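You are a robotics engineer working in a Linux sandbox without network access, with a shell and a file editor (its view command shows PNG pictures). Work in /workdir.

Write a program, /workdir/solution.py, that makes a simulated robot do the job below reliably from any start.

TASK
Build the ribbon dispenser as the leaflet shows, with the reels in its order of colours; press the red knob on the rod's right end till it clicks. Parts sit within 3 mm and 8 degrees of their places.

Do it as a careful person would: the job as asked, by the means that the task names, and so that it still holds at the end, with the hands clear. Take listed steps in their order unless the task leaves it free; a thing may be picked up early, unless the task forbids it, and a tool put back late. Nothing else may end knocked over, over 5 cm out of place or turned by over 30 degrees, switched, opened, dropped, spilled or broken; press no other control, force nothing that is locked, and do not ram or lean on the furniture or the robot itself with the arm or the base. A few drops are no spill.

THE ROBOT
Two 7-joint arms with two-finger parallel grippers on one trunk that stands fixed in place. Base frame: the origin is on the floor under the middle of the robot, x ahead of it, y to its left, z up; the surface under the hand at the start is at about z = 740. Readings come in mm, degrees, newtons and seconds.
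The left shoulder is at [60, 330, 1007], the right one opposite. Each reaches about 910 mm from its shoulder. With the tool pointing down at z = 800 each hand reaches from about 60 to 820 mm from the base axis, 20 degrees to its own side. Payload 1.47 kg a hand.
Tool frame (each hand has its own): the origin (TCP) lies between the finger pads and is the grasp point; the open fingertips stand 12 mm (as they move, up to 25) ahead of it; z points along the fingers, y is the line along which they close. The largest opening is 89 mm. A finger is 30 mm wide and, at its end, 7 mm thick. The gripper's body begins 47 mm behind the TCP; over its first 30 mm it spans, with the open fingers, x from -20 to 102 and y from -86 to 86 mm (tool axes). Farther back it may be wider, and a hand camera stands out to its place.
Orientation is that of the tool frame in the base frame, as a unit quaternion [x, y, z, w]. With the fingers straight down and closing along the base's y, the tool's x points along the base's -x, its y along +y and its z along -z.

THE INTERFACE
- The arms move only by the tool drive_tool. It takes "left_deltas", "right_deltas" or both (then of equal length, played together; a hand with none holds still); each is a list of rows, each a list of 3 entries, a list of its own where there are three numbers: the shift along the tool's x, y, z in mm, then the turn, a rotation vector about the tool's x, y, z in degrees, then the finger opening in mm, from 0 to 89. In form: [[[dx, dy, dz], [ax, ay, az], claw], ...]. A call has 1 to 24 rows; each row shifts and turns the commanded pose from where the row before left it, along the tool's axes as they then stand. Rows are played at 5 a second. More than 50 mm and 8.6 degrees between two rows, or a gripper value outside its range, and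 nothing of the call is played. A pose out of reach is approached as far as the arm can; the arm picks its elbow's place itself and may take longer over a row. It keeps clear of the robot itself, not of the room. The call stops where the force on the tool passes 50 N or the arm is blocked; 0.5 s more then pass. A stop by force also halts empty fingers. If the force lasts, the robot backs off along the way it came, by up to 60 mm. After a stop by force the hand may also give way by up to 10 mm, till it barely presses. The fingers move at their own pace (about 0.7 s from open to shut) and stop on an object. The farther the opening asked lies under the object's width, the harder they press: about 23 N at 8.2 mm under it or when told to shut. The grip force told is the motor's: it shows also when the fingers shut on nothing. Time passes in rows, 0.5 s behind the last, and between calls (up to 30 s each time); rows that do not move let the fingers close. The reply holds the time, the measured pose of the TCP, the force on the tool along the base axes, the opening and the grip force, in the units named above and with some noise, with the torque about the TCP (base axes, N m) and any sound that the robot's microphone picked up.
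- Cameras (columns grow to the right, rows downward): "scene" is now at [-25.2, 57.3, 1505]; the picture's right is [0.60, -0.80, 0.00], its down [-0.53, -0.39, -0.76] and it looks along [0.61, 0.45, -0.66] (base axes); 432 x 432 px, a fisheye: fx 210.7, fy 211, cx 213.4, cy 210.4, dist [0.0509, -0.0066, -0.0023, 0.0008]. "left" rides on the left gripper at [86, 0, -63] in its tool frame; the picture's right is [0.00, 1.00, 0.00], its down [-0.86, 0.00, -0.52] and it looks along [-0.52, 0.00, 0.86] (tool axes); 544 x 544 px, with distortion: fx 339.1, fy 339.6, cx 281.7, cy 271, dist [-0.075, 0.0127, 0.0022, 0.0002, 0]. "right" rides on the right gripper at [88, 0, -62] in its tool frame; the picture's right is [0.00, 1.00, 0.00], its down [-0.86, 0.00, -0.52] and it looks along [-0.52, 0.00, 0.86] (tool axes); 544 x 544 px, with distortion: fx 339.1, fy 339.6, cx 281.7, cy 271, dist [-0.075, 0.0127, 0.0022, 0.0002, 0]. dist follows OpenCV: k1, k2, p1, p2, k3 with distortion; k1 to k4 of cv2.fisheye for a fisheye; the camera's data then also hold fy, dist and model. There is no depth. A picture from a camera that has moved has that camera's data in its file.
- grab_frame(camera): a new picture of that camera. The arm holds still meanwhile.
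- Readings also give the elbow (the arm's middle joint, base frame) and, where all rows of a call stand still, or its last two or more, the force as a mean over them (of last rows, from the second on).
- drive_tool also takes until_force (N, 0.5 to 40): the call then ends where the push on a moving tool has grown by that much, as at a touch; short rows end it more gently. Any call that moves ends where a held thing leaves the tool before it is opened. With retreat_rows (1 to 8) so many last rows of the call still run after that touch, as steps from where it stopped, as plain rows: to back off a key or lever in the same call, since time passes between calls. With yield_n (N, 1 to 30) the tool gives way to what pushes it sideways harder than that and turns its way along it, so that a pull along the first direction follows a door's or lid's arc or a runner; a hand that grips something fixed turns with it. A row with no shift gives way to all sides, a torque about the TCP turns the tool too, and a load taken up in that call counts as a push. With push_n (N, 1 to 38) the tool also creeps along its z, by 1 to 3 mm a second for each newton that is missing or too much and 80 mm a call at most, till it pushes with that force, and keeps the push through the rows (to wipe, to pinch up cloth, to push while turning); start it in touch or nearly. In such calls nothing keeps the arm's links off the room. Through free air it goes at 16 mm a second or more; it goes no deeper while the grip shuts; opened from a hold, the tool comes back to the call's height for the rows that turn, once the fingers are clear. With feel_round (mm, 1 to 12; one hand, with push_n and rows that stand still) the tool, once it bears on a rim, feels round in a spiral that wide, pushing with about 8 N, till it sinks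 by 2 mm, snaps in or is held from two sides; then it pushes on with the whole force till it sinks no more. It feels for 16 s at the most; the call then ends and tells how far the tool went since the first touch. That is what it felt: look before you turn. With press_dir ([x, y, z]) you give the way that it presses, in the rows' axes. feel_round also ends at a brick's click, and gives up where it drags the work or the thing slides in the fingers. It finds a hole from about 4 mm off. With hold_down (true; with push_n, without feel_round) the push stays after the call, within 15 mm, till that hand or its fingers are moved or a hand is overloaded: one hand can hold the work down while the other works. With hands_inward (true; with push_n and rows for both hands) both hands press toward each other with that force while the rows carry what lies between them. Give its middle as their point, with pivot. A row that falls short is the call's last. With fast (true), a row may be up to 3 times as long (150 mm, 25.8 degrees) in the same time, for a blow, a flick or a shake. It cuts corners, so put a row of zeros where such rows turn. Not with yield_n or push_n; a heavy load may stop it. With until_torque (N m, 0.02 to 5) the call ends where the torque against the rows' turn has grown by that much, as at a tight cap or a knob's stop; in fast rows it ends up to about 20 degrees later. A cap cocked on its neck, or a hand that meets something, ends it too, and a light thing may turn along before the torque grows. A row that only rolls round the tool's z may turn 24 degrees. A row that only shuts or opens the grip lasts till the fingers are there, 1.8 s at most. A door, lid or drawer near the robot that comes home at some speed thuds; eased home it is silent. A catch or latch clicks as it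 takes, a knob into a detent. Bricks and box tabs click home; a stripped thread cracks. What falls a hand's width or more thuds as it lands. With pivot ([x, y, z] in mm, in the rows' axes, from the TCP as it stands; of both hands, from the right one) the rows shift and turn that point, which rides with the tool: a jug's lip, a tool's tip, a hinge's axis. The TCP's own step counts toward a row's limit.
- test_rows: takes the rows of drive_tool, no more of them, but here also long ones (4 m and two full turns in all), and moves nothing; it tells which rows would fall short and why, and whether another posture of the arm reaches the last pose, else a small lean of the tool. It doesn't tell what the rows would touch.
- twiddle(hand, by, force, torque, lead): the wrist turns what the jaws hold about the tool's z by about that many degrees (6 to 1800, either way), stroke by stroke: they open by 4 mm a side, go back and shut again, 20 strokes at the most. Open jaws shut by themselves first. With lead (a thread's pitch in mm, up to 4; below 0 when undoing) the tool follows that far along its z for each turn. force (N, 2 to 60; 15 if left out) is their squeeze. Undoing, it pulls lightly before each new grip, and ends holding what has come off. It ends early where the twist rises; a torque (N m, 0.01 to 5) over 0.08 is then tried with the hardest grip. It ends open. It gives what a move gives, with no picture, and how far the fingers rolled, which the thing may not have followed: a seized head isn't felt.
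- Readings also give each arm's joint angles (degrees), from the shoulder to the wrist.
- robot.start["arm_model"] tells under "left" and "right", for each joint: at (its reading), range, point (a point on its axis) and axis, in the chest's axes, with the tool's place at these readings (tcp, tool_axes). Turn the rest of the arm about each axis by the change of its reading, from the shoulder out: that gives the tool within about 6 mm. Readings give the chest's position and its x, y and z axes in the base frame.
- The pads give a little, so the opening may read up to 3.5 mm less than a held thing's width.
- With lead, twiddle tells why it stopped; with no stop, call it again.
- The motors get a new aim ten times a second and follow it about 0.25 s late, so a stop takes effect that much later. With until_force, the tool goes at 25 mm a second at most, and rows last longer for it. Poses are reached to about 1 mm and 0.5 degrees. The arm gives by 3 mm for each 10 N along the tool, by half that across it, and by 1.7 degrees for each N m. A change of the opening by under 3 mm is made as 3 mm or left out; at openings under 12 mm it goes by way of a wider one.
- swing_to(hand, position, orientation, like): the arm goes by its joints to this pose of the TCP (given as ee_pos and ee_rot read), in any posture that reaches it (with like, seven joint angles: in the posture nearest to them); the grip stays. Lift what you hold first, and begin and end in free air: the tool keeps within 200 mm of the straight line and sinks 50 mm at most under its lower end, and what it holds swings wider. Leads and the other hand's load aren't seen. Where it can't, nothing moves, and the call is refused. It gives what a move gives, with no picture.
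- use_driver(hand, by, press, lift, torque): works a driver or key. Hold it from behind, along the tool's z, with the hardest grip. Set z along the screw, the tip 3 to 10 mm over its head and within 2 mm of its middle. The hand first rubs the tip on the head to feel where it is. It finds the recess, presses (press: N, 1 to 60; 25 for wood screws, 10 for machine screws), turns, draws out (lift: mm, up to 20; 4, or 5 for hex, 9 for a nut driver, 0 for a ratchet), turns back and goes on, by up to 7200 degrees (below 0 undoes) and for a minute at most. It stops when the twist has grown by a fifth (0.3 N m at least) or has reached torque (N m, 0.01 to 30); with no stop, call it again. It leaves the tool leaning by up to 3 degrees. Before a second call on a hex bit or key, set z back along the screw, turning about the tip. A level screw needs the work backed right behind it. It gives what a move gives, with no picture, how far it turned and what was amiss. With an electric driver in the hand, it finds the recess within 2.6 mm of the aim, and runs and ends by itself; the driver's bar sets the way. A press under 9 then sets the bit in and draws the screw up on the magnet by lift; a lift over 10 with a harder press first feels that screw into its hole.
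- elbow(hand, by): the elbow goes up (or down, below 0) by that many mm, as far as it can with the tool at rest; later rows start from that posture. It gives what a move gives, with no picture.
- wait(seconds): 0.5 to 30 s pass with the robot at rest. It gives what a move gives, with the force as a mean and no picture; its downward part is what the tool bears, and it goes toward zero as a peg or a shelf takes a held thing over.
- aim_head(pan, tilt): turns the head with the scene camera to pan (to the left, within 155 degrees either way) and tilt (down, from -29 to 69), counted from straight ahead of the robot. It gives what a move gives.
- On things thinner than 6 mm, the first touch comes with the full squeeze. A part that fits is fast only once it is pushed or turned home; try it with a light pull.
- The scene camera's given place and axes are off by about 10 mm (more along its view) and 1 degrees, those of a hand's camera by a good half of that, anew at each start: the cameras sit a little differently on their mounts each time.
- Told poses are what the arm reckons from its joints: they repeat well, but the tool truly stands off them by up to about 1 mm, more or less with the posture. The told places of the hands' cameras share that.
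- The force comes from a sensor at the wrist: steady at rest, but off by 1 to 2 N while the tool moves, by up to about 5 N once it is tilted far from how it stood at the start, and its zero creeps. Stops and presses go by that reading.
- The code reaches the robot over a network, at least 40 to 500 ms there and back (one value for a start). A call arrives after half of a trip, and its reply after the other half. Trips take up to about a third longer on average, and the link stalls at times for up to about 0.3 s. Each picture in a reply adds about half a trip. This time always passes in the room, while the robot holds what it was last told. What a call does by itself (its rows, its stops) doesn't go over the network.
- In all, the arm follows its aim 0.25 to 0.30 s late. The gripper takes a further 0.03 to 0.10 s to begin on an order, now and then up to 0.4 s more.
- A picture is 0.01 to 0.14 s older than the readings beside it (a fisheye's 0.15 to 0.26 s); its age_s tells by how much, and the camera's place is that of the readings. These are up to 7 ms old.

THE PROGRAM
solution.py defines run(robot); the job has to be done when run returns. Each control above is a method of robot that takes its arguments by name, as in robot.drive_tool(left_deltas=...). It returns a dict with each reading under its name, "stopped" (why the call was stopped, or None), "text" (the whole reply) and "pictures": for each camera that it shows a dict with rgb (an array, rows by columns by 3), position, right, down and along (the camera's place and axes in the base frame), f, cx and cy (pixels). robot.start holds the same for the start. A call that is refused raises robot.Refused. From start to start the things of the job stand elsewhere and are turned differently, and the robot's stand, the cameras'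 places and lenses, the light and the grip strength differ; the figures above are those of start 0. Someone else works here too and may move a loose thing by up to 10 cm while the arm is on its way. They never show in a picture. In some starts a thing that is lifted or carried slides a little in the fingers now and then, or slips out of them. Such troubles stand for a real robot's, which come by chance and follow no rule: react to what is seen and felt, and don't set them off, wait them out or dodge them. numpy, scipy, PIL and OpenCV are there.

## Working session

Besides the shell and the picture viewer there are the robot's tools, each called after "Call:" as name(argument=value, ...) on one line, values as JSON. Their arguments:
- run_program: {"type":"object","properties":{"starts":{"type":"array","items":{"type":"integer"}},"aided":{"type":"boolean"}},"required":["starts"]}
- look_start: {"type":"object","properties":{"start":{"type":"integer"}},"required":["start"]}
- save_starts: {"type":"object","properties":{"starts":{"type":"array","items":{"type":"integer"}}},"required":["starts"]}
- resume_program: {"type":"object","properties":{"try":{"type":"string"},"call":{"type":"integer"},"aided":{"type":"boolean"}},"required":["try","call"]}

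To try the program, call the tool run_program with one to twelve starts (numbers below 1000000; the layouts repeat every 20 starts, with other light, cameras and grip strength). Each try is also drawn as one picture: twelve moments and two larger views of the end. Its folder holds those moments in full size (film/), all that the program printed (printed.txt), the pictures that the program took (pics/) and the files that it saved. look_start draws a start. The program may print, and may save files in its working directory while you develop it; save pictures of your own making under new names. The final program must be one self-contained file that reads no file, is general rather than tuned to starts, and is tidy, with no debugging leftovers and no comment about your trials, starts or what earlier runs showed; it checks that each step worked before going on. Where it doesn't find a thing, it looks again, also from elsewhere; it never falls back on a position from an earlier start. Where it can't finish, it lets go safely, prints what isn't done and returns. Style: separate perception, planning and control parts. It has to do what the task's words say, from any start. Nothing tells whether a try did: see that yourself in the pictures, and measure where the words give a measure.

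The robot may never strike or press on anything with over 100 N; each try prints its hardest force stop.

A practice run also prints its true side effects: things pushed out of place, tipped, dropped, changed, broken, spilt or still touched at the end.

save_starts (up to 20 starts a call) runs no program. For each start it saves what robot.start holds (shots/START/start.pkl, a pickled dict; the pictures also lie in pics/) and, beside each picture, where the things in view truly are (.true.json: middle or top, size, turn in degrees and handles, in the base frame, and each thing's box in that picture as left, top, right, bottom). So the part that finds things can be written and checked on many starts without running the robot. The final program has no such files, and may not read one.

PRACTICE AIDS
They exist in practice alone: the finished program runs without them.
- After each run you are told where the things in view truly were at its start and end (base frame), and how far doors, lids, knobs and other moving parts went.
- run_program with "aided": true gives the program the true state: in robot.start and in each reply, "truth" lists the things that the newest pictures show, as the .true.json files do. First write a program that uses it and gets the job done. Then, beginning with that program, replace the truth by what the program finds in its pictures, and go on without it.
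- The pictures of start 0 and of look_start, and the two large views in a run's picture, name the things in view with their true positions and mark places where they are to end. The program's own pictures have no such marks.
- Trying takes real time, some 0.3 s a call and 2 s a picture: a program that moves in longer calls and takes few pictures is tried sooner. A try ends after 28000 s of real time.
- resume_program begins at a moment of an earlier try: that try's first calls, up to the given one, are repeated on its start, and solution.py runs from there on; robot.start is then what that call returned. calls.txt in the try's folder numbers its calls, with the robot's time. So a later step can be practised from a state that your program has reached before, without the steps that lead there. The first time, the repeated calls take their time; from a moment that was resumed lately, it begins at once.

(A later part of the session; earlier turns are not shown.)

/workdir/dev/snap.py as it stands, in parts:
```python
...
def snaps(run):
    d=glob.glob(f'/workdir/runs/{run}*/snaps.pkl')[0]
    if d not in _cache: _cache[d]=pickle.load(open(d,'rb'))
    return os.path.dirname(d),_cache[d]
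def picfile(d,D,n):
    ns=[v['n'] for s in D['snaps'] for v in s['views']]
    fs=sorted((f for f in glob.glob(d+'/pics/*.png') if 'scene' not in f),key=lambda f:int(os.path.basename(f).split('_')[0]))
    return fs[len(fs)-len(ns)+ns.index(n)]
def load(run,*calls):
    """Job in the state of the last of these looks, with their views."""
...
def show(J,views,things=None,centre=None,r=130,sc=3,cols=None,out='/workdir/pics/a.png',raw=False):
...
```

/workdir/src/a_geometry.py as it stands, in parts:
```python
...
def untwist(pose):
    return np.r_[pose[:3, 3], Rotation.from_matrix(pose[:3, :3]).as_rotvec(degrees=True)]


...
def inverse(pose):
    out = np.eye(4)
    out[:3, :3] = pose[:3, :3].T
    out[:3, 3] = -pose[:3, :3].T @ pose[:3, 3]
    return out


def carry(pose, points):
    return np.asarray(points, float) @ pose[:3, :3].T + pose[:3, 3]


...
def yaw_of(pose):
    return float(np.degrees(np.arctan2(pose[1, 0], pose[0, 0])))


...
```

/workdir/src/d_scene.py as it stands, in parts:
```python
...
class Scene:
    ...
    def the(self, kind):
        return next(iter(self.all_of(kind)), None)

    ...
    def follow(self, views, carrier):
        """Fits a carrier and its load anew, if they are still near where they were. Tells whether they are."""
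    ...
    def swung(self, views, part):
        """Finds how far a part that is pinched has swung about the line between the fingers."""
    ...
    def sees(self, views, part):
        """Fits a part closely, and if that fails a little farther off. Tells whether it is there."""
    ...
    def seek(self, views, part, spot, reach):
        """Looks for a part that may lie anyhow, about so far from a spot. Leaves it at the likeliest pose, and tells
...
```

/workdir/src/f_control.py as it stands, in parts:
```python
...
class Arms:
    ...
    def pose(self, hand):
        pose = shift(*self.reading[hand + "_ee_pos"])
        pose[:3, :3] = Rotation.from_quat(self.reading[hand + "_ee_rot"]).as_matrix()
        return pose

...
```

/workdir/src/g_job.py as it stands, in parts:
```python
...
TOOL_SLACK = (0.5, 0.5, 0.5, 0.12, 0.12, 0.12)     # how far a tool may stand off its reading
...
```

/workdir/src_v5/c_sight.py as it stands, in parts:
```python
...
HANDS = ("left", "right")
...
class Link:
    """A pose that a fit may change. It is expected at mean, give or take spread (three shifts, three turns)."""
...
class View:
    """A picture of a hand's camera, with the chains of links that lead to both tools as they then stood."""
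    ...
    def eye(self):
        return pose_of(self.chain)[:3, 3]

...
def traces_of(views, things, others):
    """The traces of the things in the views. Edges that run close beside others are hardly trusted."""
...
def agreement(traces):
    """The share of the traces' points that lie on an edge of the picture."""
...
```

```bash
cd /workdir; cat > dev/t13.py <<'E'
exec(open('/workdir/dev/snap.py').read())
def first(J,run):
    d,D=snaps(run); ns=[v['n'] for s in D['snaps'][:10] for v in s['views']]
    out=[]
    for s in D['snaps'][:10]:
        for v in s['views']:
            rgb=np.array(Image.open(picfile(d,D,v['n'])).convert('RGB'))
            tools={h:[Link(c[0]),Link(np.eye(4),TOOL_SLACK)] for h,c in v['tools'].items()}
            w=View(dict(v['pic'],rgb=rgb),v['hand'],J.scene.mounts[v['hand']],J.scene.lenses[v['hand']],tools,v['openings']); w.n=v['n']; out.append(w)
    J.scene.first_views=out
def tryseek(run,calls,kind):
    J,views=load(run,*calls); first(J,run); S=J.scene
    part=[t for t in S.things if t.parent is S.table and t.kind==kind]
    if not part: print(run,'no part',[t.kind for t in S.things if t.parent is S.table]); return
    part=part[0]; spot=carry(part.pose(),part.shape.middle); t0=time.time()
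    out=S.seek(views,part,spot,60); m=carry(part.pose(),part.shape.middle)
    print(run,calls,kind,out,m.round(1),'x',part.pose()[:3,0].round(2),'z',part.pose()[:3,2].round(2),'spot',spot.round(),'t%.0f'%(time.time()-t0),'truth',[(np.round(t['centre']),t.get('turn')) for t in J.truth or [] if kind in t['name'].split()[-1] and np.linalg.norm(np.array(t['centre'])-spot)<120],flush=True)
    return J,views,part
if __name__=='__main__' and sys.argv[0].endswith('t13.py'):
  cases=[('020_start42',(782,786,791,794),'knob'),('020_start47',(670,673,677,680),'knob'),('020_start49',(939,942,947,950),'knob'),('020_start51',(715,718,724,727),'knob'),('020_start45',(319,322,327,330),'divider')]
  for c in cases[int(sys.argv[1])::2]: tryseek(*c)
E
export OMP_NUM_THREADS=1; (python3 dev/t13.py 0 > /tmp/o0 2>&1 &  python3 dev/t13.py 1 > /tmp/o1 2>&1; wait); cat /tmp/o0 /tmp/o1; grep -E "DROP|seek|rescue|swung|SWING|== (hand_on|search|leave|drag|set_down)" runs/020_start46/log.txt | cut -c1-220
```

```text
020_start42 (782, 786, 791, 794) knob True [345.  141.2 750.7] x [ 0.17 -0.99 -0.01] z [ 0.   -0.01  1.  ] spot [340. 139. 740.] t6 truth [(array([345., 141., 751.]), None)]
020_start49 (939, 942, 947, 950) knob True [295.7 -35.  758.5] x [ 0.19 -0.98 -0.01] z [ 0.   -0.01  1.  ] spot [298. -34. 740.] t6 truth [(array([297., -35., 759.]), None)]
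020_start45 (319, 322, 327, 330) divider True [506.4  52.8 771.3] x [ 0.01  1.   -0.01] z [-0.    0.01  1.  ] spot [507.  53. 767.] t4 truth [(array([507., 115., 771.]), None), (array([507.,  84., 771.]), None), (array([507.,  53., 771.]), None)]
020_start47 (670, 673, 677, 680) knob False [296.   47.9 760.1] x [-0.25 -0.12  0.96] z [0.87 0.4  0.28] spot [299.  -6. 740.] t6 truth [(array([297.,  47., 759.]), None)]
020_start51 (715, 718, 724, 727) knob True [411.  -54.5 759.4] x [ 0.07 -1.   -0.01] z [ 0.   -0.01  1.  ] spot [411. -55. 740.] t6 truth [(array([411., -55., 759.]), None)]
[99 175] DROP cheek
[99 183] == set_down real 385 cpu 27
[116 219] seek [106, 109, 113, 116] cheek teal True [599.4  80.2 763.9] x [-0.01 -0.02 -1.  ] z [ 0.14 -0.99  0.01] agree 0.76 truth [600.  80. 764.]
[116 219] grasp left cheek rescue cost 2.1 tilt 1 w 18.7 32.7 hold [-19. -42.  20.  69. -69. -69.]
[116 219] grasp left cheek rescue cost 2.1 tilt 1 w 18.7 32.7 hold [-19. -42.  20.  69. -69. -69.]
[129 251] == hand_on cheek real 503 cpu 34
[180 326] == set_down real 678 cpu 36
[201 374] seek [190, 193, 198, 201] cheek teal False [343.7 101.2 766. ] x [-0.97  0.   -0.23] z [ 0.19  0.54 -0.82] agree 0.42 truth
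[231 413] seek [190, 193, 198, 201, 204, 207, 210, 213, 216, 219, 222, 225, 228, 231] cheek teal False [479.7 400.5 747.4] x [-0.08 -0.1   0.99] z [0.99 0.06 0.09] agree 0.26 truth
[241 436] seek [235, 238, 240, 241] cheek teal False [518.7 357.3 775. ] x [ 0.   -0.98 -0.19] z [ 0.66  0.15 -0.73] agree 0.43 truth
[259 452] seek [245, 248, 256, 259] cheek teal True [497.6 357.3 759.9] x [-0.03  0.91  0.42] z [ 0.56  0.36 -0.75] agree 0.28 truth
[259 452] grasp left cheek rescue cost 1.6 tilt 25 w 6 20 hold [  -0.   10.   -8. -107.  107.   34.]
[259 452] grasp left cheek rescue cost 1.6 tilt 25 w 6 20 hold [  -0.   10.   -8. -107.  107.   34.]
[265 472] grasp left cheek rescue cost 4.4 tilt 31 w 74 88 hold [  7. -15.  -1. 174.   0.  45.]
[277 493] grasp left cheek rescue cost 4.7 tilt 31 w 74 88 hold [  7. -15.  -1.   0. 151.   0.]
[294 524] seek [285, 288, 293, 294] cheek teal False [498.1 368.4 768.5] x [ 0.01  1.   -0.1 ] z [-0.93 -0.03 -0.37] agree 0.28 truth
[325 574] seek [285, 288, 293, 294, 297, 301, 304, 307, 310, 313, 316, 319, 322, 325] cheek teal False [481.1 400.3 742.4] x [ 0.01 -0.05  1.  ] z [ 1.    0.04 -0.  ] agree 0.15 truth
[336 598] seek [330, 333, 335, 336] cheek teal True [495.5 359.  769.3] x [-0.    0.98  0.19] z [-0.92  0.08 -0.4 ] agree 0.53 truth
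[336 598] grasp left cheek rescue cost 1.7 tilt 23 w 18.7 32.7 hold [   4.  -61.   20.  -13.  121. -121.]
[336 598] grasp left cheek rescue cost 1.7 tilt 23 w 18.7 32.7 hold [   4.  -61.   20.  -13.  121. -121.]
[353 627] seek [345, 348, 352, 353] cheek teal False [493.8 351.9 772.5] x [-0.02  0.92  0.39] z [-0.99  0.03 -0.13] agree 0.38 truth
[383 669] seek [345, 348, 352, 353, 356, 359, 362, 365, 368, 371, 374, 377, 380, 383] cheek teal False [480.1 400.5 745.2] x [-0.16 -0.01  0.99] z [0.98 0.07 0.16] agree 0.20 truth
[393 692] seek [387, 390, 392, 393] cheek teal False [490.6 358.7 768.6] x [ 0.   -0.98 -0.19] z [-0.13 -0.19  0.97] agree 0.38 truth
[405 715] seek [397, 400, 404, 405] cheek teal False [495.8 368.5 770.7] x [ 0.    0.99 -0.12] z [-0.92 -0.04 -0.39] agree 0.33 truth
[437 765] seek [397, 400, 404, 405, 409, 413, 416, 419, 422, 425, 428, 431, 434, 437] cheek teal False [511.  368.6 771.6] x [-0.   -0.99  0.12] z [ 0.94 -0.04 -0.34] agree 0.37 truth
[452 791] seek [442, 445, 450, 452] cheek teal True [495.8 351.5 773.7] x [-0.03  0.92  0.39] z [-1.    0.   -0.09] agree 0.52 truth
[452 791] grasp left cheek rescue cost 0.5 tilt 5 w 18.7 32.7 hold [   7.  -59.   20.  -23.  115. -115.]
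[452 791] grasp left cheek rescue cost 0.5 tilt 5 w 18.7 32.7 hold [   7.  -59.   20.  -23.  115. -115.]
[469 829] seek [460, 463, 468, 469] cheek teal False [496.2 367.4 770.7] x [ 0.    1.   -0.09] z [-0.92 -0.03 -0.39] agree 0.41 truth
[501 879] seek [460, 463, 468, 469, 473, 477, 480, 483, 486, 489, 492, 495, 498, 501] cheek teal False [491.6 387.5 751.4] x [ 0.08  0.37 -0.93] z [-0.02  0.93  0.37] agree 0.24 truth
[512 905] seek [506, 509, 511, 512] cheek teal False [492.8 357.7 766.5] x [ 0.   -0.97 -0.25] z [-0.11 -0.25  0.96] agree 0.46 truth
[525 930] seek [516, 519, 524, 525] cheek teal False [495.5 368.1 769.5] x [ 0.    0.99 -0.11] z [ 0.79 -0.07 -0.61] agree 0.38 truth
[557 980] seek [516, 519, 524, 525, 529, 533, 536, 539, 542, 545, 548, 551, 554, 557] cheek teal False [502.9 368.2 772.5] x [-0.01  0.99 -0.12] z [-0.98 -0.04 -0.22] agree 0.38 truth
[571 1004] seek [562, 565, 570, 571] cheek teal True [510.7 354.  772.3] x [ 0.03 -0.94 -0.35] z [ 0.76  0.25 -0.6 ] agree 0.47 truth
[571 1004] grasp left cheek rescue cost 2.5 tilt 37 w 18.7 32.7 hold [ -8. -59.  20.  88. -20. -20.]
[571 1004] grasp left cheek rescue cost 2.5 tilt 37 w 18.7 32.7 hold [ -8. -59.  20.  88. -20. -20.]
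[595 1040] seek [581, 584, 593, 595] cheek teal True [496.5 356.7 760.7] x [-0.03  0.91  0.42] z [ 0.59  0.35 -0.73] agree 0.49 truth
[595 1040] grasp left cheek rescue cost 4.9 tilt 33 w 74 88 hold [  8. -15.  -1.   0. 150.   0.]
[595 1040] grasp left cheek rescue cost 4.9 tilt 33 w 74 88 hold [  8. -15.  -1.   0. 150.   0.]
[613 1083] seek [604, 607, 612, 613] cheek teal False [498.9 367.9 769.8] x [-0.01 -0.99  0.1 ] z [ 0.93 -0.04 -0.35] agree 0.26 truth
[645 1134] seek [604, 607, 612, 613, 617, 621, 624, 627, 630, 633, 636, 639, 642, 645] cheek teal False [491.8 387.5 750.8] x [ 0.08  0.37 -0.93] z [-0.02  0.93  0.36] agree 0.29 truth
[657 1160] seek [650, 653, 656, 657] cheek teal False [488.6 355.2 775.4] x [ 0.02 -0.96 -0.26] z [-0.12 -0.26  0.96] agree 0.42 truth
[670 1184] seek [661, 664, 669, 670] cheek teal False [499.8 368.3 772.8] x [-0.   1.  -0.1] z [-0.98 -0.02 -0.19] agree 0.28 truth
[702 1234] seek [661, 664, 669, 670, 674, 678, 681, 684, 687, 690, 693, 696, 699, 702] cheek teal False [491.6 367.8 767. ] x [-0.   -1.    0.09] z [-0.14  0.09  0.99] agree 0.24 truth
[716 1261] seek [707, 710, 715, 716] cheek teal True [498.5 353.1 771.7] x [ 0.03 -0.94 -0.35] z [-0.93  0.1  -0.37] agree 0.19 truth
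[716 1261] grasp left cheek rescue cost 4.7 tilt 28 w 6 20 hold [  0.  13.  -5. -99. -99. -43.]
[716 1261] grasp left cheek rescue cost 4.7 tilt 28 w 6 20 hold [  0.  13.  -5. -99. -99. -43.]
[734 1298] seek [723, 726, 733, 734] cheek teal False [511.9 367.5 772.3] x [-0.   -1.    0.09] z [ 0.92 -0.03 -0.38] agree 0.38 truth
[766 1352] seek [723, 726, 733, 734, 738, 742, 745, 748, 751, 754, 757, 760, 763, 766] cheek teal False [498.8 367.4 770.7] x [-0.   -1.    0.08] z [ 0.95 -0.03 -0.32] agree 0.27 truth
[781 1379] seek [771, 774, 780, 781] cheek teal True [495.5 357.2 760.7] x [0.   0.94 0.34] z [ 0.6   0.27 -0.75] agree 0.51 truth
[781 1379] grasp left cheek rescue cost 5.3 tilt 44 w 6 20 hold [   0.   -1.  -11.  126. -126.    3.]
[781 1379] grasp left cheek rescue cost 5.3 tilt 44 w 6 20 hold [   0.   -1.  -11.  126. -126.    3.]
[792 1406] grasp left cheek rescue cost 5.7 tilt 44 w 6 20 hold [ -0.  17.   3. -78.  78.  63.]
[808 1425] seek [799, 802, 807, 808] cheek teal True [512.8 352.6 771.8] x [ 0.03 -0.92 -0.39] z [ 0.77  0.27 -0.58] agree 0.36 truth
[808 1425] grasp left cheek rescue cost 2.4 tilt 35 w 18.7 32.7 hold [ -9. -59.  20.  88. -22. -22.]
[808 1425] grasp left cheek rescue cost 2.4 tilt 35 w 18.7 32.7 hold [ -9. -59.  20.  88. -22. -22.]
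[828 1468] seek [818, 821, 826, 828] cheek teal False [504.9 367.3 776.4] x [-0.01 -1.    0.08] z [ 0.99 -0.02 -0.13] agree 0.13 truth
[860 1524] seek [818, 821, 826, 828, 832, 836, 839, 842, 845, 848, 851, 854, 857, 860] cheek teal False [491.7 367.3 771.5] x [-0.02 -1.    0.1 ] z [ 0.96 -0.05 -0.28] agree 0.37 truth
[874 1552] seek [865, 868, 873, 874] cheek teal True [493.8 352.4 773.2] x [-0.03  0.94  0.34] z [-0.92  0.11 -0.38] agree 0.50 truth
[874 1552] grasp left cheek rescue cost 1.7 tilt 22 w 18.7 32.7 hold [   7.  -60.   20.  -22.  115. -115.]
[874 1552] grasp left cheek rescue cost 1.7 tilt 22 w 18.7 32.7 hold [   7.  -60.   20.  -22.  115. -115.]
[893 1593] seek [883, 887, 892, 893] cheek teal False [507.  369.9 787.6] x [-0.   -1.    0.09] z [ 0.9  -0.04 -0.44] agree 0.31 truth
[925 1644] seek [883, 887, 892, 893, 897, 901, 904, 907, 910, 913, 916, 919, 922, 925] cheek teal False [486.1 382.  745.5] x [-0.17 -0.01  0.99] z [-0.21 -0.98 -0.04] agree 0.16 truth
[937 1672] seek [930, 933, 936, 937] cheek teal True [496.6 357.5 763.2] x [-0.    0.96  0.27] z [ 0.62  0.21 -0.75] agree 0.41 truth
[937 1672] grasp left cheek rescue cost 5.1 tilt 37 w 74 88 hold [  5. -15.  -2.   0. 160.   0.]
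[937 1672] grasp left cheek rescue cost 5.1 tilt 37 w 74 88 hold [  5. -15.  -2.   0. 160.   0.]
[957 1708] seek [947, 951, 956, 957] cheek teal False [494.1 351.4 772.7] x [-0.03  0.92  0.4 ] z [-0.99  0.03 -0.16] agree 0.46 truth
[998 1766] seek [947, 951, 956, 957, 963, 966, 972, 975, 981, 984, 988, 991, 994, 998] cheek teal True [801.3 512.3 776.8] x [ 0.41 -0.88 -0.23] z [ 0.34 -0.08  0.94] agree 0.30 truth
[1065 1798] seek [1015, 1031, 1049, 1065] cheek teal False [667.6 461.3 765.1] x [ 0.01 -0.48 -0.88] z [ 0.88 -0.41  0.23] agree 0.00 truth
[1115 1834] seek [1071, 1087, 1104, 1115] cheek teal True [799.7 401.  777.2] x [ 0.14  0.99 -0.08] z [-0.87  0.09 -0.49] agree 0.85 truth
[1115 1834] grasp left cheek rescue cost 6.9 tilt 30 w 18.7 32.7 hold [  -2.  -66.   20.   -6. -124.  124.]
[1115 1834] grasp left cheek rescue cost 6.9 tilt 30 w 18.7 32.7 hold [  -2.  -66.   20.   -6. -124.  124.]
[1141 1888] == leave real 2794 cpu 349
```

```bash
cd /workdir; cat > dev/t14.py <<'E'
exec(open('/workdir/dev/t13.py').read().split("if __name__")[0])
k=int(sys.argv[1])
if k==0:
    for c in [(190,193,198,201),(245,248,256,259),(330,333,335,336),(1071,1087,1104,1115)]: 
        r=tryseek('020_start46',c,'cheek')
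        if c[0]==190:
            J,v,p=r; show(J,v,[p],cols=2,sc=1,out='/workdir/pics/a.png')
    J,views=load('020_start46',190,193,198,201,204,207,210,213,216,219,222,225,228,231); first(J,'020_start46'); S=J.scene
    part=[t for t in S.things if t.parent is S.table and t.kind=='cheek'][0]
    print(S.seek(views,part,np.array([343,101,766.]),220),carry(part.pose(),part.shape.middle)); print([(t['name'],t['centre']) for t in J.truth if 'cheek' in t['name']])
else:
    for c in [(137,138),(147,148)]:
        try: J,views=load('020_start46',*c)
        except Exception as e: print(c,e); continue
        S=J.scene; part=[t for t in S.things if t.parent in HANDS][0]; before=part.link.pose
        print(c,'before agree',agreement(traces_of(views,[part],S.things)))
        S.swung(views,part); print(' swung',untwist(part.link.pose@inverse(before)), S.sees(views,part), agreement(traces_of(views,[part],S.things)), carry(part.pose(views[0].tools),part.shape.middle),[(t['centre']) for t in J.truth if 'cheek' in t['name']])
    J,views=load('020_start47',660); S=J.scene; h=S.the('rod holder'); print(h.pose()[:3,3],S.follow(views,h),h.pose()[:3,3],agreement(traces_of(views,[h]+S.load(h),S.things)))
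E
export OMP_NUM_THREADS=1; (python3 dev/t14.py 0 > /tmp/o0 2>&1 &  python3 dev/t14.py 1 > /tmp/o1 2>&1; wait); cat /tmp/o0 /tmp/o1; sed -n '/^\[129 /,/^\[190 /p' runs/020_start46/log.txt | cut -c1-200 | head -70
```

```text
020_start46 (190, 193, 198, 201) cheek False [339.9  79.5 782.9] x [-0.97 -0.   -0.24] z [-0.11 -0.87  0.47] spot [310.  12. 767.] t4 truth []
020_start46 (245, 248, 256, 259) cheek False [496.7 350.7 774.1] x [-0.03  0.92  0.4 ] z [-1.   -0.01 -0.05] spot [519. 357. 775.] t4 truth []
020_start46 (330, 333, 335, 336) cheek False [492.5 357.5 775.4] x [-0.    0.98  0.19] z [-0.91  0.08 -0.4 ] spot [481. 400. 742.] t4 truth []
020_start46 (1071, 1087, 1104, 1115) cheek True [796.2 511.9 777.2] x [-0.32  0.93  0.18] z [-0.71 -0.1  -0.7 ] spot [668. 461. 765.] t4 truth []
False [479.55 397.96 749.85]
[('end cheek', [621.0, -54.0, 771.0]), ('end cheek', [356.0, 21.0, 3.0])]
(137, 138) before agree 0.07895482023310217
 swung [  4.16   0.     0.44   0.   -12.     0.  ] True 0.7788806996969624 [429.42  -2.49 926.29] [[621.0, -54.0, 771.0], [429.0, -3.0, 926.0]]
(147, 148) before agree 0.0715758714719886
 swung [  4.16   0.     0.44   0.   -12.     0.  ] True 0.7630977894630406 [428.07  -2.63 926.16] [[621.0, -54.0, 771.0], [427.0, -3.0, 926.0]]
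[303.82  -4.76 740.2 ] True [303.33  -5.61 740.2 ] 0.6518658101558686
[129 251]   l 3  p [571.9  82.7 820.9] e [ 0.  -0.2  0.3  0.   0.  -0. ] F [-0.3  0.   0.3] w 19.8 
[129 251] == hand_on cheek real 503 cpu 34
[130 253]   r 2  p [ 369.9 -419.9  979. ] e [-0.1  0.1 -0.9  0.1  0.1 -0. ] F [-0.1 -0.3 -0.2] w 88.9 
[132 256]   l 11  p [405.5  21.1 943.1] e [ 0.2  1.8  0.5 -0.3 -0.4  0.3] F [-0.53  0.14  0.53] w 19.8 
[134 262]   r 22  p [435.9 -68.5 996.2] e [ 0.7  0.3 -0.2  0.   0.2 -0.2] F [ 0.49 -0.06  0.15] w 88.9 
[136 264]   r 3  p [434.9 -67.5 997. ] e [ 0.1 -0.4 -0.3 -0.2 -0.1  0.2] F [ 0.04 -0.3  -0.07] w 88.9 
[138 264] sees [137, 138] cheek False [0. 0. 0. 0. 0. 0.] agree 0.09
[139 266]   r 2  p [434.8 -67.5 997. ] e [ 0.  -0.4 -0.3 -0.1  0.2 -0.1] F [ 0.3 -0.2 -0.2] w 88.9 
[140 270]   r 13  p [ 369.7 -420.4  979.1] e [-0.3 -0.4 -0.8  0.  -0.4  0. ] F [ 0.  -0.3  0. ] w 88.9 
[142 272]   l 5  p [413.5  27.4 942.8] e [ 0.1  0.8  0.2 -0.2 -0.2 -0.1] F [-0.22 -0.08  0.03] w 19.8 
[144 276]   r 12  p [411.2 -65.6 995.8] e [-0.2  0.8 -0.6 -0.  -0.1 -0.1] F [ 0.36 -0.17  0.3 ] w 88.9 
[146 278]   r 3  p [412.2 -65.7 997.2] e [ 0.4 -0.1  0.3  0.1  0.2 -0.3] F [ 0.17 -0.43 -0.09] w 88.9 
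[148 278] sees [147, 148] cheek False [0. 0. 0. 0. 0. 0.] agree 0.07
[149 280]   r 2  p [411.9 -65.6 996.8] e [ 0.1  0.  -0.1 -0.1 -0.2  0.1] F [ 0.2 -0.5 -0.1] w 88.9 
[150 284]   r 14  p [ 367.7 -420.1  979.4] e [-2.3 -0.1 -0.5  0.2 -0.2  0.2] F [ 0.1 -0.2  0. ] w 88.9 
[152 287]   l 8  p [399.7   9.9 941.7] e [-0.5  0.2 -0.9  0.  -0.1  0.1] F [ 0.01  0.22 -0.04] w 19.8 
[154 292]   r 20  p [459.3 -62.7 995.8] e [ 0.9  0.2 -0.6  0.  -0.1  0.1] F [ 0.29  0.27 -0.08] w 88.9 
[156 294]   r 3  p [458.1 -62.4 994.9] e [ 0.2  0.6 -0.7  0.  -0.3 -0. ] F [ 0.37 -0.07 -0.09] w 88.9 
[158 294] sees [157, 158] cheek False [0. 0. 0. 0. 0. 0.] agree 0.05
[159 296]   r 2  p [458.  -62.8 995.8] e [ 0.1  0.2  0.2 -0.2  0.4  0.1] F [ 0.1 -0.1  0.1] w 88.9 
[160 300]   r 13  p [ 369.9 -420.5  979.8] e [-0.1 -0.5 -0.1 -0.1  0.  -0.1] F [ 0.  -0.3 -0.3] w 88.9 
[162 302]   l 5  p [406.   19.  942.9] e [ 0.8 -0.2  0.3  0.1  0.1 -0.2] F [-0.45 -0.1   0.09] w 19.8 
[164 306]   r 12  p [ 434.4  -74.6 1002.7] e [-0.1 -0.2  0.6 -0.1  0.   0.1] F [ 0.53  0.25 -0.03] w 88.9 
[166 308]   r 3  p [ 435.4  -74.8 1002.4] e [-0.1 -0.1  0.2  0.2 -0.2 -0.1] F [ 0.14 -0.17 -0.08] w 88.9 
[168 308] sees [167, 168] cheek False [0. 0. 0. 0. 0. 0.] agree 0.08
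[169 310]   r 2  p [ 435.8  -75.  1002.2] e [ 0.3 -0.3  0.  -0.2  0.2  0.2] F [ 0.  -0.2 -0.1] w 88.9 
[170 314]   r 13  p [ 370.8 -419.8  979.4] e [ 0.8  0.2 -0.5  0.3 -0.2 -0.1] F [ 0.  -0.2 -0.2] w 88.9 
[172 317]   l 8  p [423.5  30.9 942.5] e [ 0.   0.2 -0.1  0.1  0.1  0.1] F [-0.29 -0.18  0.39] w 19.8 
[174 320]   r 12  p [390.1 -55.6 995.2] e [ 0.3  0.5 -1.2 -0.2  0.2 -0.3] F [ 0.11 -0.03  0.09] w 88.9 
[177 324]   r 3  p [390.1 -55.8 995. ] e [ 0.4  0.1 -1.2  0.  -0.   0.2] F [ 0.07 -0.35 -0.28] w 88.9 
[179 324] sees [178, 179] cheek False [0. 0. 0. 0. 0. 0.] agree 0.15
[180 326]   r 2  p [390.3 -55.7 996.3] e [ 0.6  0.2  0.1  0.  -0.   0.2] F [ 0.1 -0.3 -0.3] w 88.9 
[180 326] == recover cheek real 678 cpu 36
[180 326] == set_down real 678 cpu 36
[181 330]   r 14  p [ 370.4 -420.2  980.8] e [ 0.4 -0.2  0.9 -0.  -0.2  0. ] F [ 0.1 -0.2 -0.2] w 88.9 
[183 341]   l 9  p [313.1  30.7 808.4] e [-0.3 -0.  -0.5  0.1  0.1 -0.1] F [ 0.07 -0.1  -0.2 ] w 19.8 
[184 344]   l 10 {'until_force': 3} p [313.   30.9 776.2] e [-0.2  0.2  0.3  0.   0.  -0. ] F [-0.3  0.2  0.4] w 19.8 
[185 346]   l 3  p [313.   31.  776.3] e [-0.1  0.2  0.2  0.   0.  -0. ] F [-0.26  0.15  0.54] w 31.5  heard: thud
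[186 348]   l 6  p [340.3  53.6 812. ] e [ 0.1  0.2  0.3  0.   0.  -0. ] F [-0.3  0.   0.4] w 31.5 
[187 349]   r 2  p [ 370.3 -420.1  979.4] e [ 0.3 -0.1 -0.5  0.   0.3 -0.1] F [ 0.3 -0.3 -0.2] w 88.9 
[189 354]   l 16  p [308.9 -48.  919.7] e [-0.8 -0.9  0.  -0.1  0.2  0.1] F [-0.11 -0.28  0.2 ] w 88.9 
[192 358]   l 12  p [271.3  -2.  919.6] e [ 0.1  0.4 -0.1  0.1 -0.1 -0.1] F [-0.34 -0.16  0.15] w 88.9 
[194 362]   l 12  p [370.4 420.  981.4] e [ 0.4  0.   1.5 -0.1  0.1 -0.1] F [-0.2  0.1  0.2] w 88.9 
[197 370]   r 29  p [308.6  47.4 920.3] e [-1.1 -0.4  0.6  0.1  0.3 -0. ] F [ 0.36 -0.09 -0.36] w 88.9 
[200 374]   r 12  p [271.1   3.4 919.4] e [-0.1  0.4 -0.3  0.3 -0.1  0.1] F [ 0.14 -0.37 -0.07] w 88.9 
[201 374] seek [190, 193, 198, 201] cheek teal False [343.7 101.2 766. ] x [-0.97  0.   -0.23] z [ 0.19  0.54 -0.82] agree 0.42 truth
[203 381]   l 12  p [ 461.   215.9 1078. ] e [-0.3 -1.6 -0.7 -0.1  0.1  0.2] F [-0.26 -0.01  0.71] w 88.9 
[206 385]   r 9  p [ 460.6 -116.7 1079.3] e [ 0.5  0.2  0.6 -0.2 -0.1 -0.1] F [ 0.42 -0.5   0.36] w 88.9 
[209 388]   l 5  p [ 550.   224.6 1056.7] e [ 0.1 -0.5  0.2 -0.2 -0.3 -0.1] F [0.42 0.01 0.36] w 88.9 
[212 390]   r 6  p [ 565.1  -59.8 1021.5] e [-0.2  0.2 -0.3 -0.   0.   0.1] F [ 0.76 -0.04 -0.21] w 88.9 
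[215 394]   l 9  p [ 503.6  475.6 1066.3] e [ 0.2  0.6 -0.7  0.2  0.   0. ] F [-0.33  0.45  0.67] w 88.9 
[218 399]   r 13  p [ 446.6 -248.8  945.1] e [ 0.7 -0.  -0.2 -0.2 -0.1 -0.2] F [ 0.22 -0.45 -0.17] w 88.9 
[221 402]   l 8  p [439.7 312.8 974.6] e [-0.4 -0.1  0.3 -0.2  0.1  0.2] F [ 0.03 -0.58 -0.08] w 88.9 
[224 406]   r 9  p [434.5  27.3 964.7] e [ 0.   0.1  0.1  0.4 -0.1 -0.1] F [0.4  0.49 0.22] w 88.9 
[227 409]   r 8  p [ 434.1 -187.3  973.6] e [-0.8  0.  -0.7 -0.1  0.3  0. ] F [ 0.29 -0.58 -0.07] w 88.9 
[230 413]   l 9  p [448.5  77.9 921.8] e [ 0.4  0.3 -0.2 -0.1 -0.1 -0.2] F [ 0.03 -0.44  0.36] w 88.9 
[231 413] seek [190, 193, 198, 201, 204, 207, 210, 213, 216, 219, 222, 225, 228, 231] cheek teal False [479.7 400.5 747.4] x [-0.08 -0.1   0.99] z [0.99 0.06 0.09] agree 0.26 truth
[232 425]   r 8  p [ 370.2 -420.5  979.7] e [ 0.2 -0.5 -0.2 -0.   0.2 -0. ] F [ 0.1 -0.3 -0.1] w 88.9 
[234 429]   l 16  p [516.6 369.6 918.6] e [ 0.   0.6 -1.1  0.1 -0.1 -0.2] F [-0.18  0.22  0.39] w 88.9 
[237 433]   l 12  p [459.  356.8 920.1] e [ 0.1  0.1  0.4  0.2 -0.1  0.2] F [-0.26 -0.4   0.08] w 88.9 
[239 436]   l 5  p [369.5 420.4 979.2] e [-0.5  0.4 -0.7 -0.   0.  -0.2] F [ 0.2 -0.2  0.4] w 88.9 
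[241 436] seek [235, 238, 240, 241] cheek teal False [518.7 357.3 775. ] x [ 0.   -0.98 -0.19] z [ 0.66  0.15 -0.73] agree 0.43 truth
[242 442]   r 2  p [ 370.5 -420.1  979.7] e [ 0.5 -0.1 -0.2 -0.   0.2 -0.1] F [ 0.1 -0.4 -0.3] w 88.9 
[244 446]   l 10  p [552.2 321.3 919.4] e [ 0.2 -0.8 -0.3 -0.2 -0.   0.2] F [ 0.29 -0.04  0.26] w 88.9 
[247 450]   l 12  p [493.1 315.6 920.2] e [-0.2 -0.5  0.5  0.3 -0.1 -0.1] F [-0.3  -0.25  0.46] w 88.9 
[249 452]   l 6  p [370.5 419.8 979.6] e [ 0.5 -0.2 -0.3 -0.4  0.3  0.2] F [0.  0.  0.3] w 88.9 
[250 452] cannot right [511. 343. 925.] right hand would fall short: row 20 (row 20: the arm is stretched; short by 7.0 mm and 0.0 degrees; no clear posture reaches the last pose from here; 
[251 452] cannot right [516. 346. 955.] right hand would fall short: row 20 (row 20: the arm is stretched; short by 29.0 mm and 1.0 degrees; no clear posture reaches the last pose from here;
[252 452] cannot right [519. 350. 985.] right hand would fall short: row 19, 20 (row 19: the arm is stretched; short by 23.0 mm and 1.0 degrees; no clear posture reaches the last pose from h
[253 452] cannot right [523. 342. 925.] right hand would fall short: row 19, 20 (row 19: the arm is stretched; short by 22.0 mm and 1.0 degrees; no clear posture reaches the last pose from h
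```

```bash
cd /workdir; grep -E "rod holder|knob" runs/020_start47/log.txt | cut -c1-200 | head -30; cat > /tmp/a.py <<'E'
exec(open('/workdir/dev/snap.py').read())
J,views=load('020_start47',660); S=J.scene; h=S.the('rod holder'); print(h.pose()[:3,3],S.follow(views,h),h.pose()[:3,3],yaw_of(h.pose()),agreement(traces_of(views,[h]+S.load(h),S.things)))
print([(t['name'],t['centre']) for t in J.truth if any(k in t['name'] for k in('holder','knob','bar','rack','stand'))])
print([(t.kind,t.pose()[:3,3]) for t in S.load(h)])
show(J,views,[h]+S.load(h),cols=2,sc=2,raw=True)
E
OMP_NUM_THREADS=1 python3 /tmp/a.py
```

```text
[32 41] find rod holder True [296.9  -5.7 740. ] yaw -88.2
[561 1160] follow [561] rod holder True [303.   -4.2 740.2] yaw -88.5 moved [-0.34  0.93  0.01] agree 0.67 slack [-0.   -0.    0.07 -0.01 -0.09  0.  ]
[563 1162] follow [563] rod holder True [303.3  -4.3 740.2] yaw -88.0 moved [0.15 0.28 0.41] agree 0.60 slack [ 0.   -0.    0.33 -0.01  0.01  0.  ]
[565 1165] follow [565] rod holder True [303.8  -4.5 740.2] yaw -88.2 moved [ 0.17  0.41 -0.16] agree 0.46 slack [ 0.   -0.    0.29 -0.    0.01  0.  ]
[590 1213] follow [580, 583] rod holder True [303.8  -4.8 740.2] yaw -88.6 moved [ 0.3   0.06 -0.43] agree 0.54 slack [-0.21  0.05  0.15  0.01 -0.08 -0.01] [-0.21  0.05  0.15  0.01 -0.08 -0.01]
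[655 1325] == fetch knob real 2067 cpu 217
[655 1325] grasp right knob  cost 61.6 tilt 15 w 22 29 hold [  8.  -0.  19.   0.   0. 180.]
[655 1325] grasp left knob rescue cost 14.8 tilt 15 w 22 28 hold [  -3.    6.   24.    1.  -23. -178.]
[655 1325] grasp left knob rescue cost 14.8 tilt 15 w 22 28 hold [  -3.    6.   24.    1.  -23. -178.]
[660 1350] follow [660] rod holder True [303.3  -5.6 740.2] yaw -88.8 moved [ 0.84 -0.51 -0.16] agree 0.66 slack [-0.   -0.01  0.02 -0.   -0.   -0.  ]
[660 1350] sees [660] knob True [-0.41  0.98 -0.01  0.    0.02  0.42] agree 0.76
[662 1354] follow [662] rod holder False [303.3  -5.6 740.2] yaw -88.8 moved [0. 0. 0.] agree 0.19 slack [ 0.    0.   -0.02  0.   -0.01 -0.  ]
[662 1354] sees [662] knob False [-0.41  0.98 -0.01  0.    0.02  0.42] agree 0.03
[663 1356] grasp left knob rescue cost 14.7 tilt 15 w 22 28 hold [  -3.    6.   24.    1.  -23. -178.]
[666 1362] follow [666] rod holder True [303.   -6.  740.2] yaw -88.6 moved [ 0.37 -0.31  0.2 ] agree 0.53 slack [-0.   -0.06  0.23  0.01  0.01  0.  ]
[666 1362] sees [666] knob False [-0.36 -0.69  0.05 -0.   -0.05  0.42] agree 0.07
[666 1362] == recover knob real 2123 cpu 234
[680 1384] follow [670, 673] rod holder True [300.5  -4.5 740.2] yaw -88.6 moved [-1.53 -2.51 -0.02] agree 0.72 slack [-0.01  0.17 -0.43 -0.02 -0.04  0.03] [-0.01  0.17 -0.43 -0.02 -0.04  0.03]
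[680 1384] seek [670, 673, 677, 680] knob red False [295.4  48.4 759.3] x [ 0.27  0.17 -0.95] z [0.81 0.5  0.32] agree 0.23 truth [297.  47. 759.]
[710 1421] seek [670, 673, 677, 680, 683, 686, 689, 692, 695, 698, 701, 704, 707, 710] knob red False [296.1  46.9 759.2] x [ 0.34  0.04 -0.94] z [0.93 0.11 0.35] agree 0.27 truth [297.  47. 759.]
[724 1455] follow [714, 717] rod holder True [300.5  -5.2 740.2] yaw -88.4 moved [ 0.67 -0.03  0.17] agree 0.67 slack [-0.23  0.21 -0.45 -0.02 -0.03  0.06] [-0.23  0.21 -0.45 -0.02 -0.03  0.06]
[724 1455] seek [714, 717, 721, 724] knob red False [295.6  47.4 758.8] x [ 0.3   0.15 -0.94] z [0.85 0.41 0.34] agree 0.32 truth [297.  47. 759.]
[740 1486] follow [728, 731] rod holder True [300.3  -5.2 740.2] yaw -88.5 moved [ 0.05 -0.13 -0.08] agree 0.69 slack [-0.13  0.17 -0.28 -0.    0.    0.03] [-0.13  0.17 -0.28 -0.    0.    0.03]
[740 1486] seek [728, 731, 736, 740] knob red True [295.8  47.5 759.6] x [ 0.33  0.15 -0.93] z [0.85 0.38 0.36] agree 0.31 truth [297.  47. 759.]
[740 1486] == fetch knob real 2274 cpu 260
[740 1486] grasp left knob rescue cost 12.0 tilt 5 w 22 36 hold [-24.  -4.  14.  13. -69.  -9.]
[740 1486] grasp left knob rescue cost 12.0 tilt 5 w 22 36 hold [-24.  -4.  14.  13. -69.  -9.]
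[744 1500] sees [744] knob True [0.03 0.95 0.56 0.18 0.22 0.12] agree 0.17
[745 1502] grasp left knob rescue cost 12.0 tilt 11 w 22 36 hold [ 21.   4.   7. -26.  70. -19.]
[749 1512] sees [749] knob True [-0.7   1.4  -0.42 -0.04  0.1   0.32] agree 0.28
[303.82  -4.76 740.2 ] True [303.33  -5.61 740.2 ] -88.7935564274987 0.6518658101558686
[('guide bar', [269.0, -5.0, 764.0]), ('rod knob', [300.0, -5.0, 759.0]), ('rod holder', [300.0, -5.0, 752.0])]
[('knob', array([300.87,  -5.14, 759.4 ])), ('bar', array([270.71,  -5.48, 764.42]))]
```

View /workdir/pics/a.png

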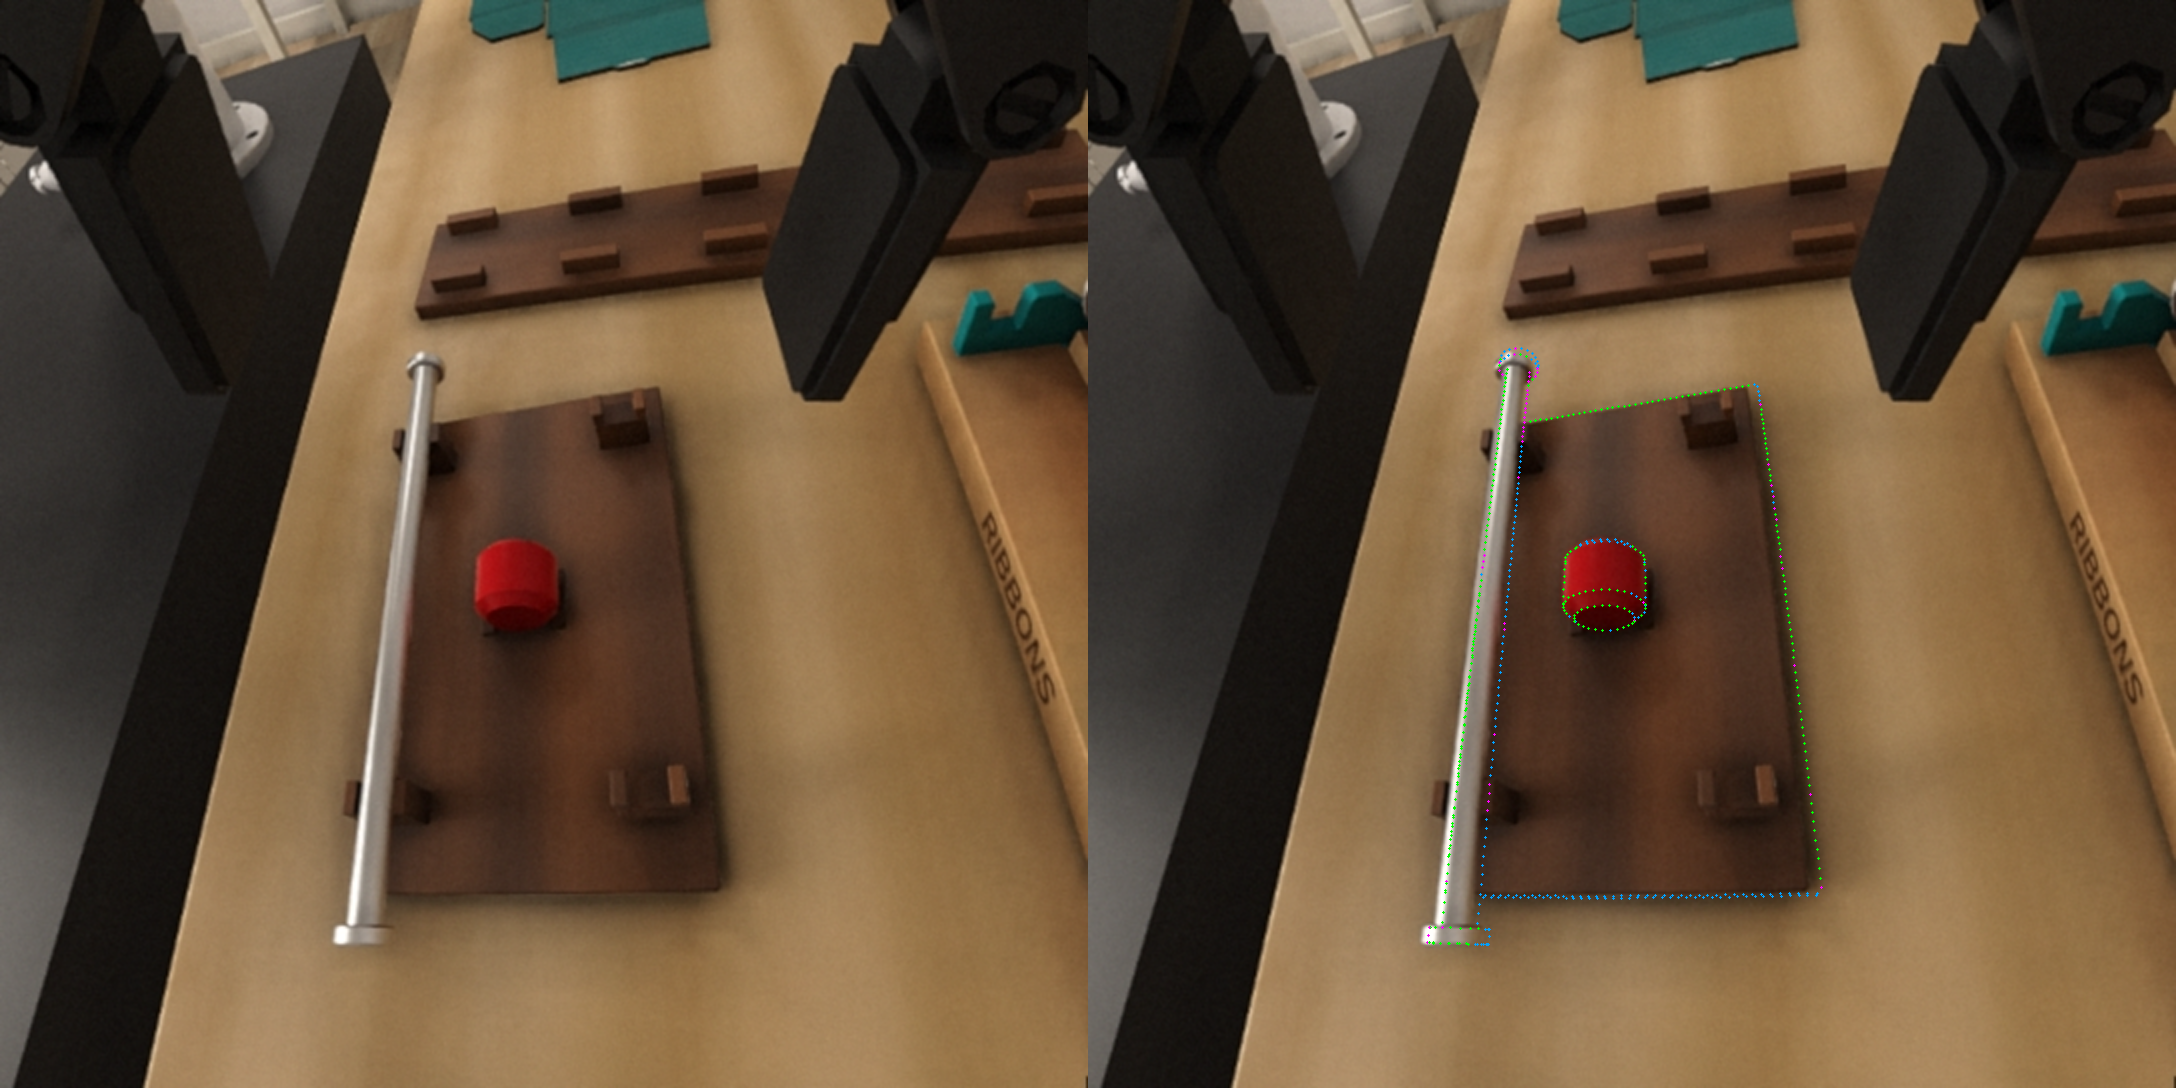

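```bash
cd /workdir; cat > /tmp/a.py <<'E'
exec(open('/workdir/dev/snap.py').read())
J,views=load('020_start47',660); S=J.scene; h=S.the('rod holder')
for t in J.truth:
    if any(k in t['name'] for k in('holder','knob','bar','rack','stand','rod')): print({k:v for k,v in t.items() if k not in('box','boxes')})
# all aided runs: fitted vs truth for rod holder
for d in sorted(glob.glob('/workdir/runs/0[12]*_start*/snaps.pkl')):
    D=pickle.load(open(d,'rb')); row=[]
    for s in D['snaps']:
        if not s['truth']: continue
        th=[t for t in s['state']['things'] if t[0]=='rod holder']; tr=[t for t in s['truth'] if t['name']=='rod holder']
        if th and tr:
            P=th[0][2][0]; e=(P[:3,3]-np.array(tr[0]['centre']))[:2]@P[:2,:2]; e=tuple(np.round(e).astype(int))
            if not row or row[-1]!=e: row.append(e)
    if row: print(d.split('/')[-2],' '.join('%d,%d'%e for e in row[:12]))
E
OMP_NUM_THREADS=1 python3 /tmp/a.py
```

```text
{'name': 'reel rod', 'centre': [480.0, -13.0, 784.0], 'size': [22.0, 21.0, 193.0], 'yaw': 0.0, 'tilt': 90, 'foot_top_z': [770.0, 797.0]}
{'name': 'guide bar', 'centre': [269.0, -5.0, 764.0], 'size': [13.0, 13.0, 173.0], 'yaw': -179.0, 'tilt': 90, 'foot_top_z': [756.0, 772.0]}
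{'name': 'rod knob', 'centre': [300.0, -5.0, 759.0], 'size': [22.0, 22.0, 19.0], 'yaw': -179.0, 'tilt': 90, 'foot_top_z': [748.0, 771.0]}
{'name': 'rod holder', 'centre': [300.0, -5.0, 752.0], 'size': [150.0, 90.0, 25.0], 'yaw': -89.0, 'tilt': 0, 'foot_top_z': [740.0, 765.0]}
010_start0 0,1
010_start1 0,0 -1,0 1,0 2,0
010_start2 -1,0
010_start3 0,-1
011_start4 0,0 1,-1 0,0
011_start5 1,-1
011_start6 0,1
011_start7 0,-1 1,-1
015_start22 0,0
015_start25 0,0
015_start26 1,1
015_start28 0,0 0,-1 1,-1 1,0 0,0
017_start20 0,-1 0,0 1,0 0,-1 1,0
017_start21 0,1 0,0 0,1 1,-1 1,0 0,0 -1,0 0,1
017_start22 0,0 -1,1 -1,0 0,0 -1,0 0,0 -1,0
017_start23 0,-1 0,0 0,-1 0,0 0,-1 0,0 -1,0 0,0
017_start24 -1,0 0,1 0,0 0,-1 0,1 -1,0 0,0 -1,0
017_start25 0,1 0,0 0,-1 -1,0 0,0 -1,0 0,0
017_start26 1,1 1,-1 1,1 0,1 0,0
017_start27 1,3 0,4 1,3 0,3 0,1 1,1
017_start29 0,2
017_start30 0,-1 0,0 0,-1 0,0 0,1 -1,1 0,0 -1,0
017_start31 0,-1 0,0 1,0 0,0 0,-1 0,1 0,0
017_start32 0,0 1,-1 0,0 -1,0 0,0
018_start27 1,3 0,4 0,3 1,2 1,3 1,1 1,0
018_start29 0,0 1,0 0,0 -1,0 0,0 0,1 1,1
018_start33 1,0 0,1 0,0 -1,0 0,0 1,0 0,0 1,0
018_start34 -1,0 0,1 0,0 0,1 0,0 -1,1
019_start35 0,1
019_start37 0,0
019_start38 0,-1
019_start39 0,0
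019_start40 0,-1 1,-1 1,0
020_start41 0,1
020_start42 -1,3 -2,3 -1,4 0,3 1,2 0,2 1,2
020_start43 0,-1 0,1 -1,0 0,1 -1,0 -1,1 -1,0 0,1 0,0 1,0 1,1
020_start44 -1,0 -1,-1 0,0 0,-1 1,0 -1,1 -2,1 -1,0
020_start45 0,0
020_start46 0,1
020_start47 0,2 0,4 1,3 0,0
020_start49 0,-1 -1,0 -1,-2 0,-2 0,-1 0,0 0,1 -1,-2
020_start50 0,0 0,1 1,0 -2,1 -3,-1 0,0 -1,0 -1,1 -1,0
020_start51 0,0 1,1 0,0 1,0 0,0 0,-1
020_start52 0,0 0,-1 0,0 -1,0
```

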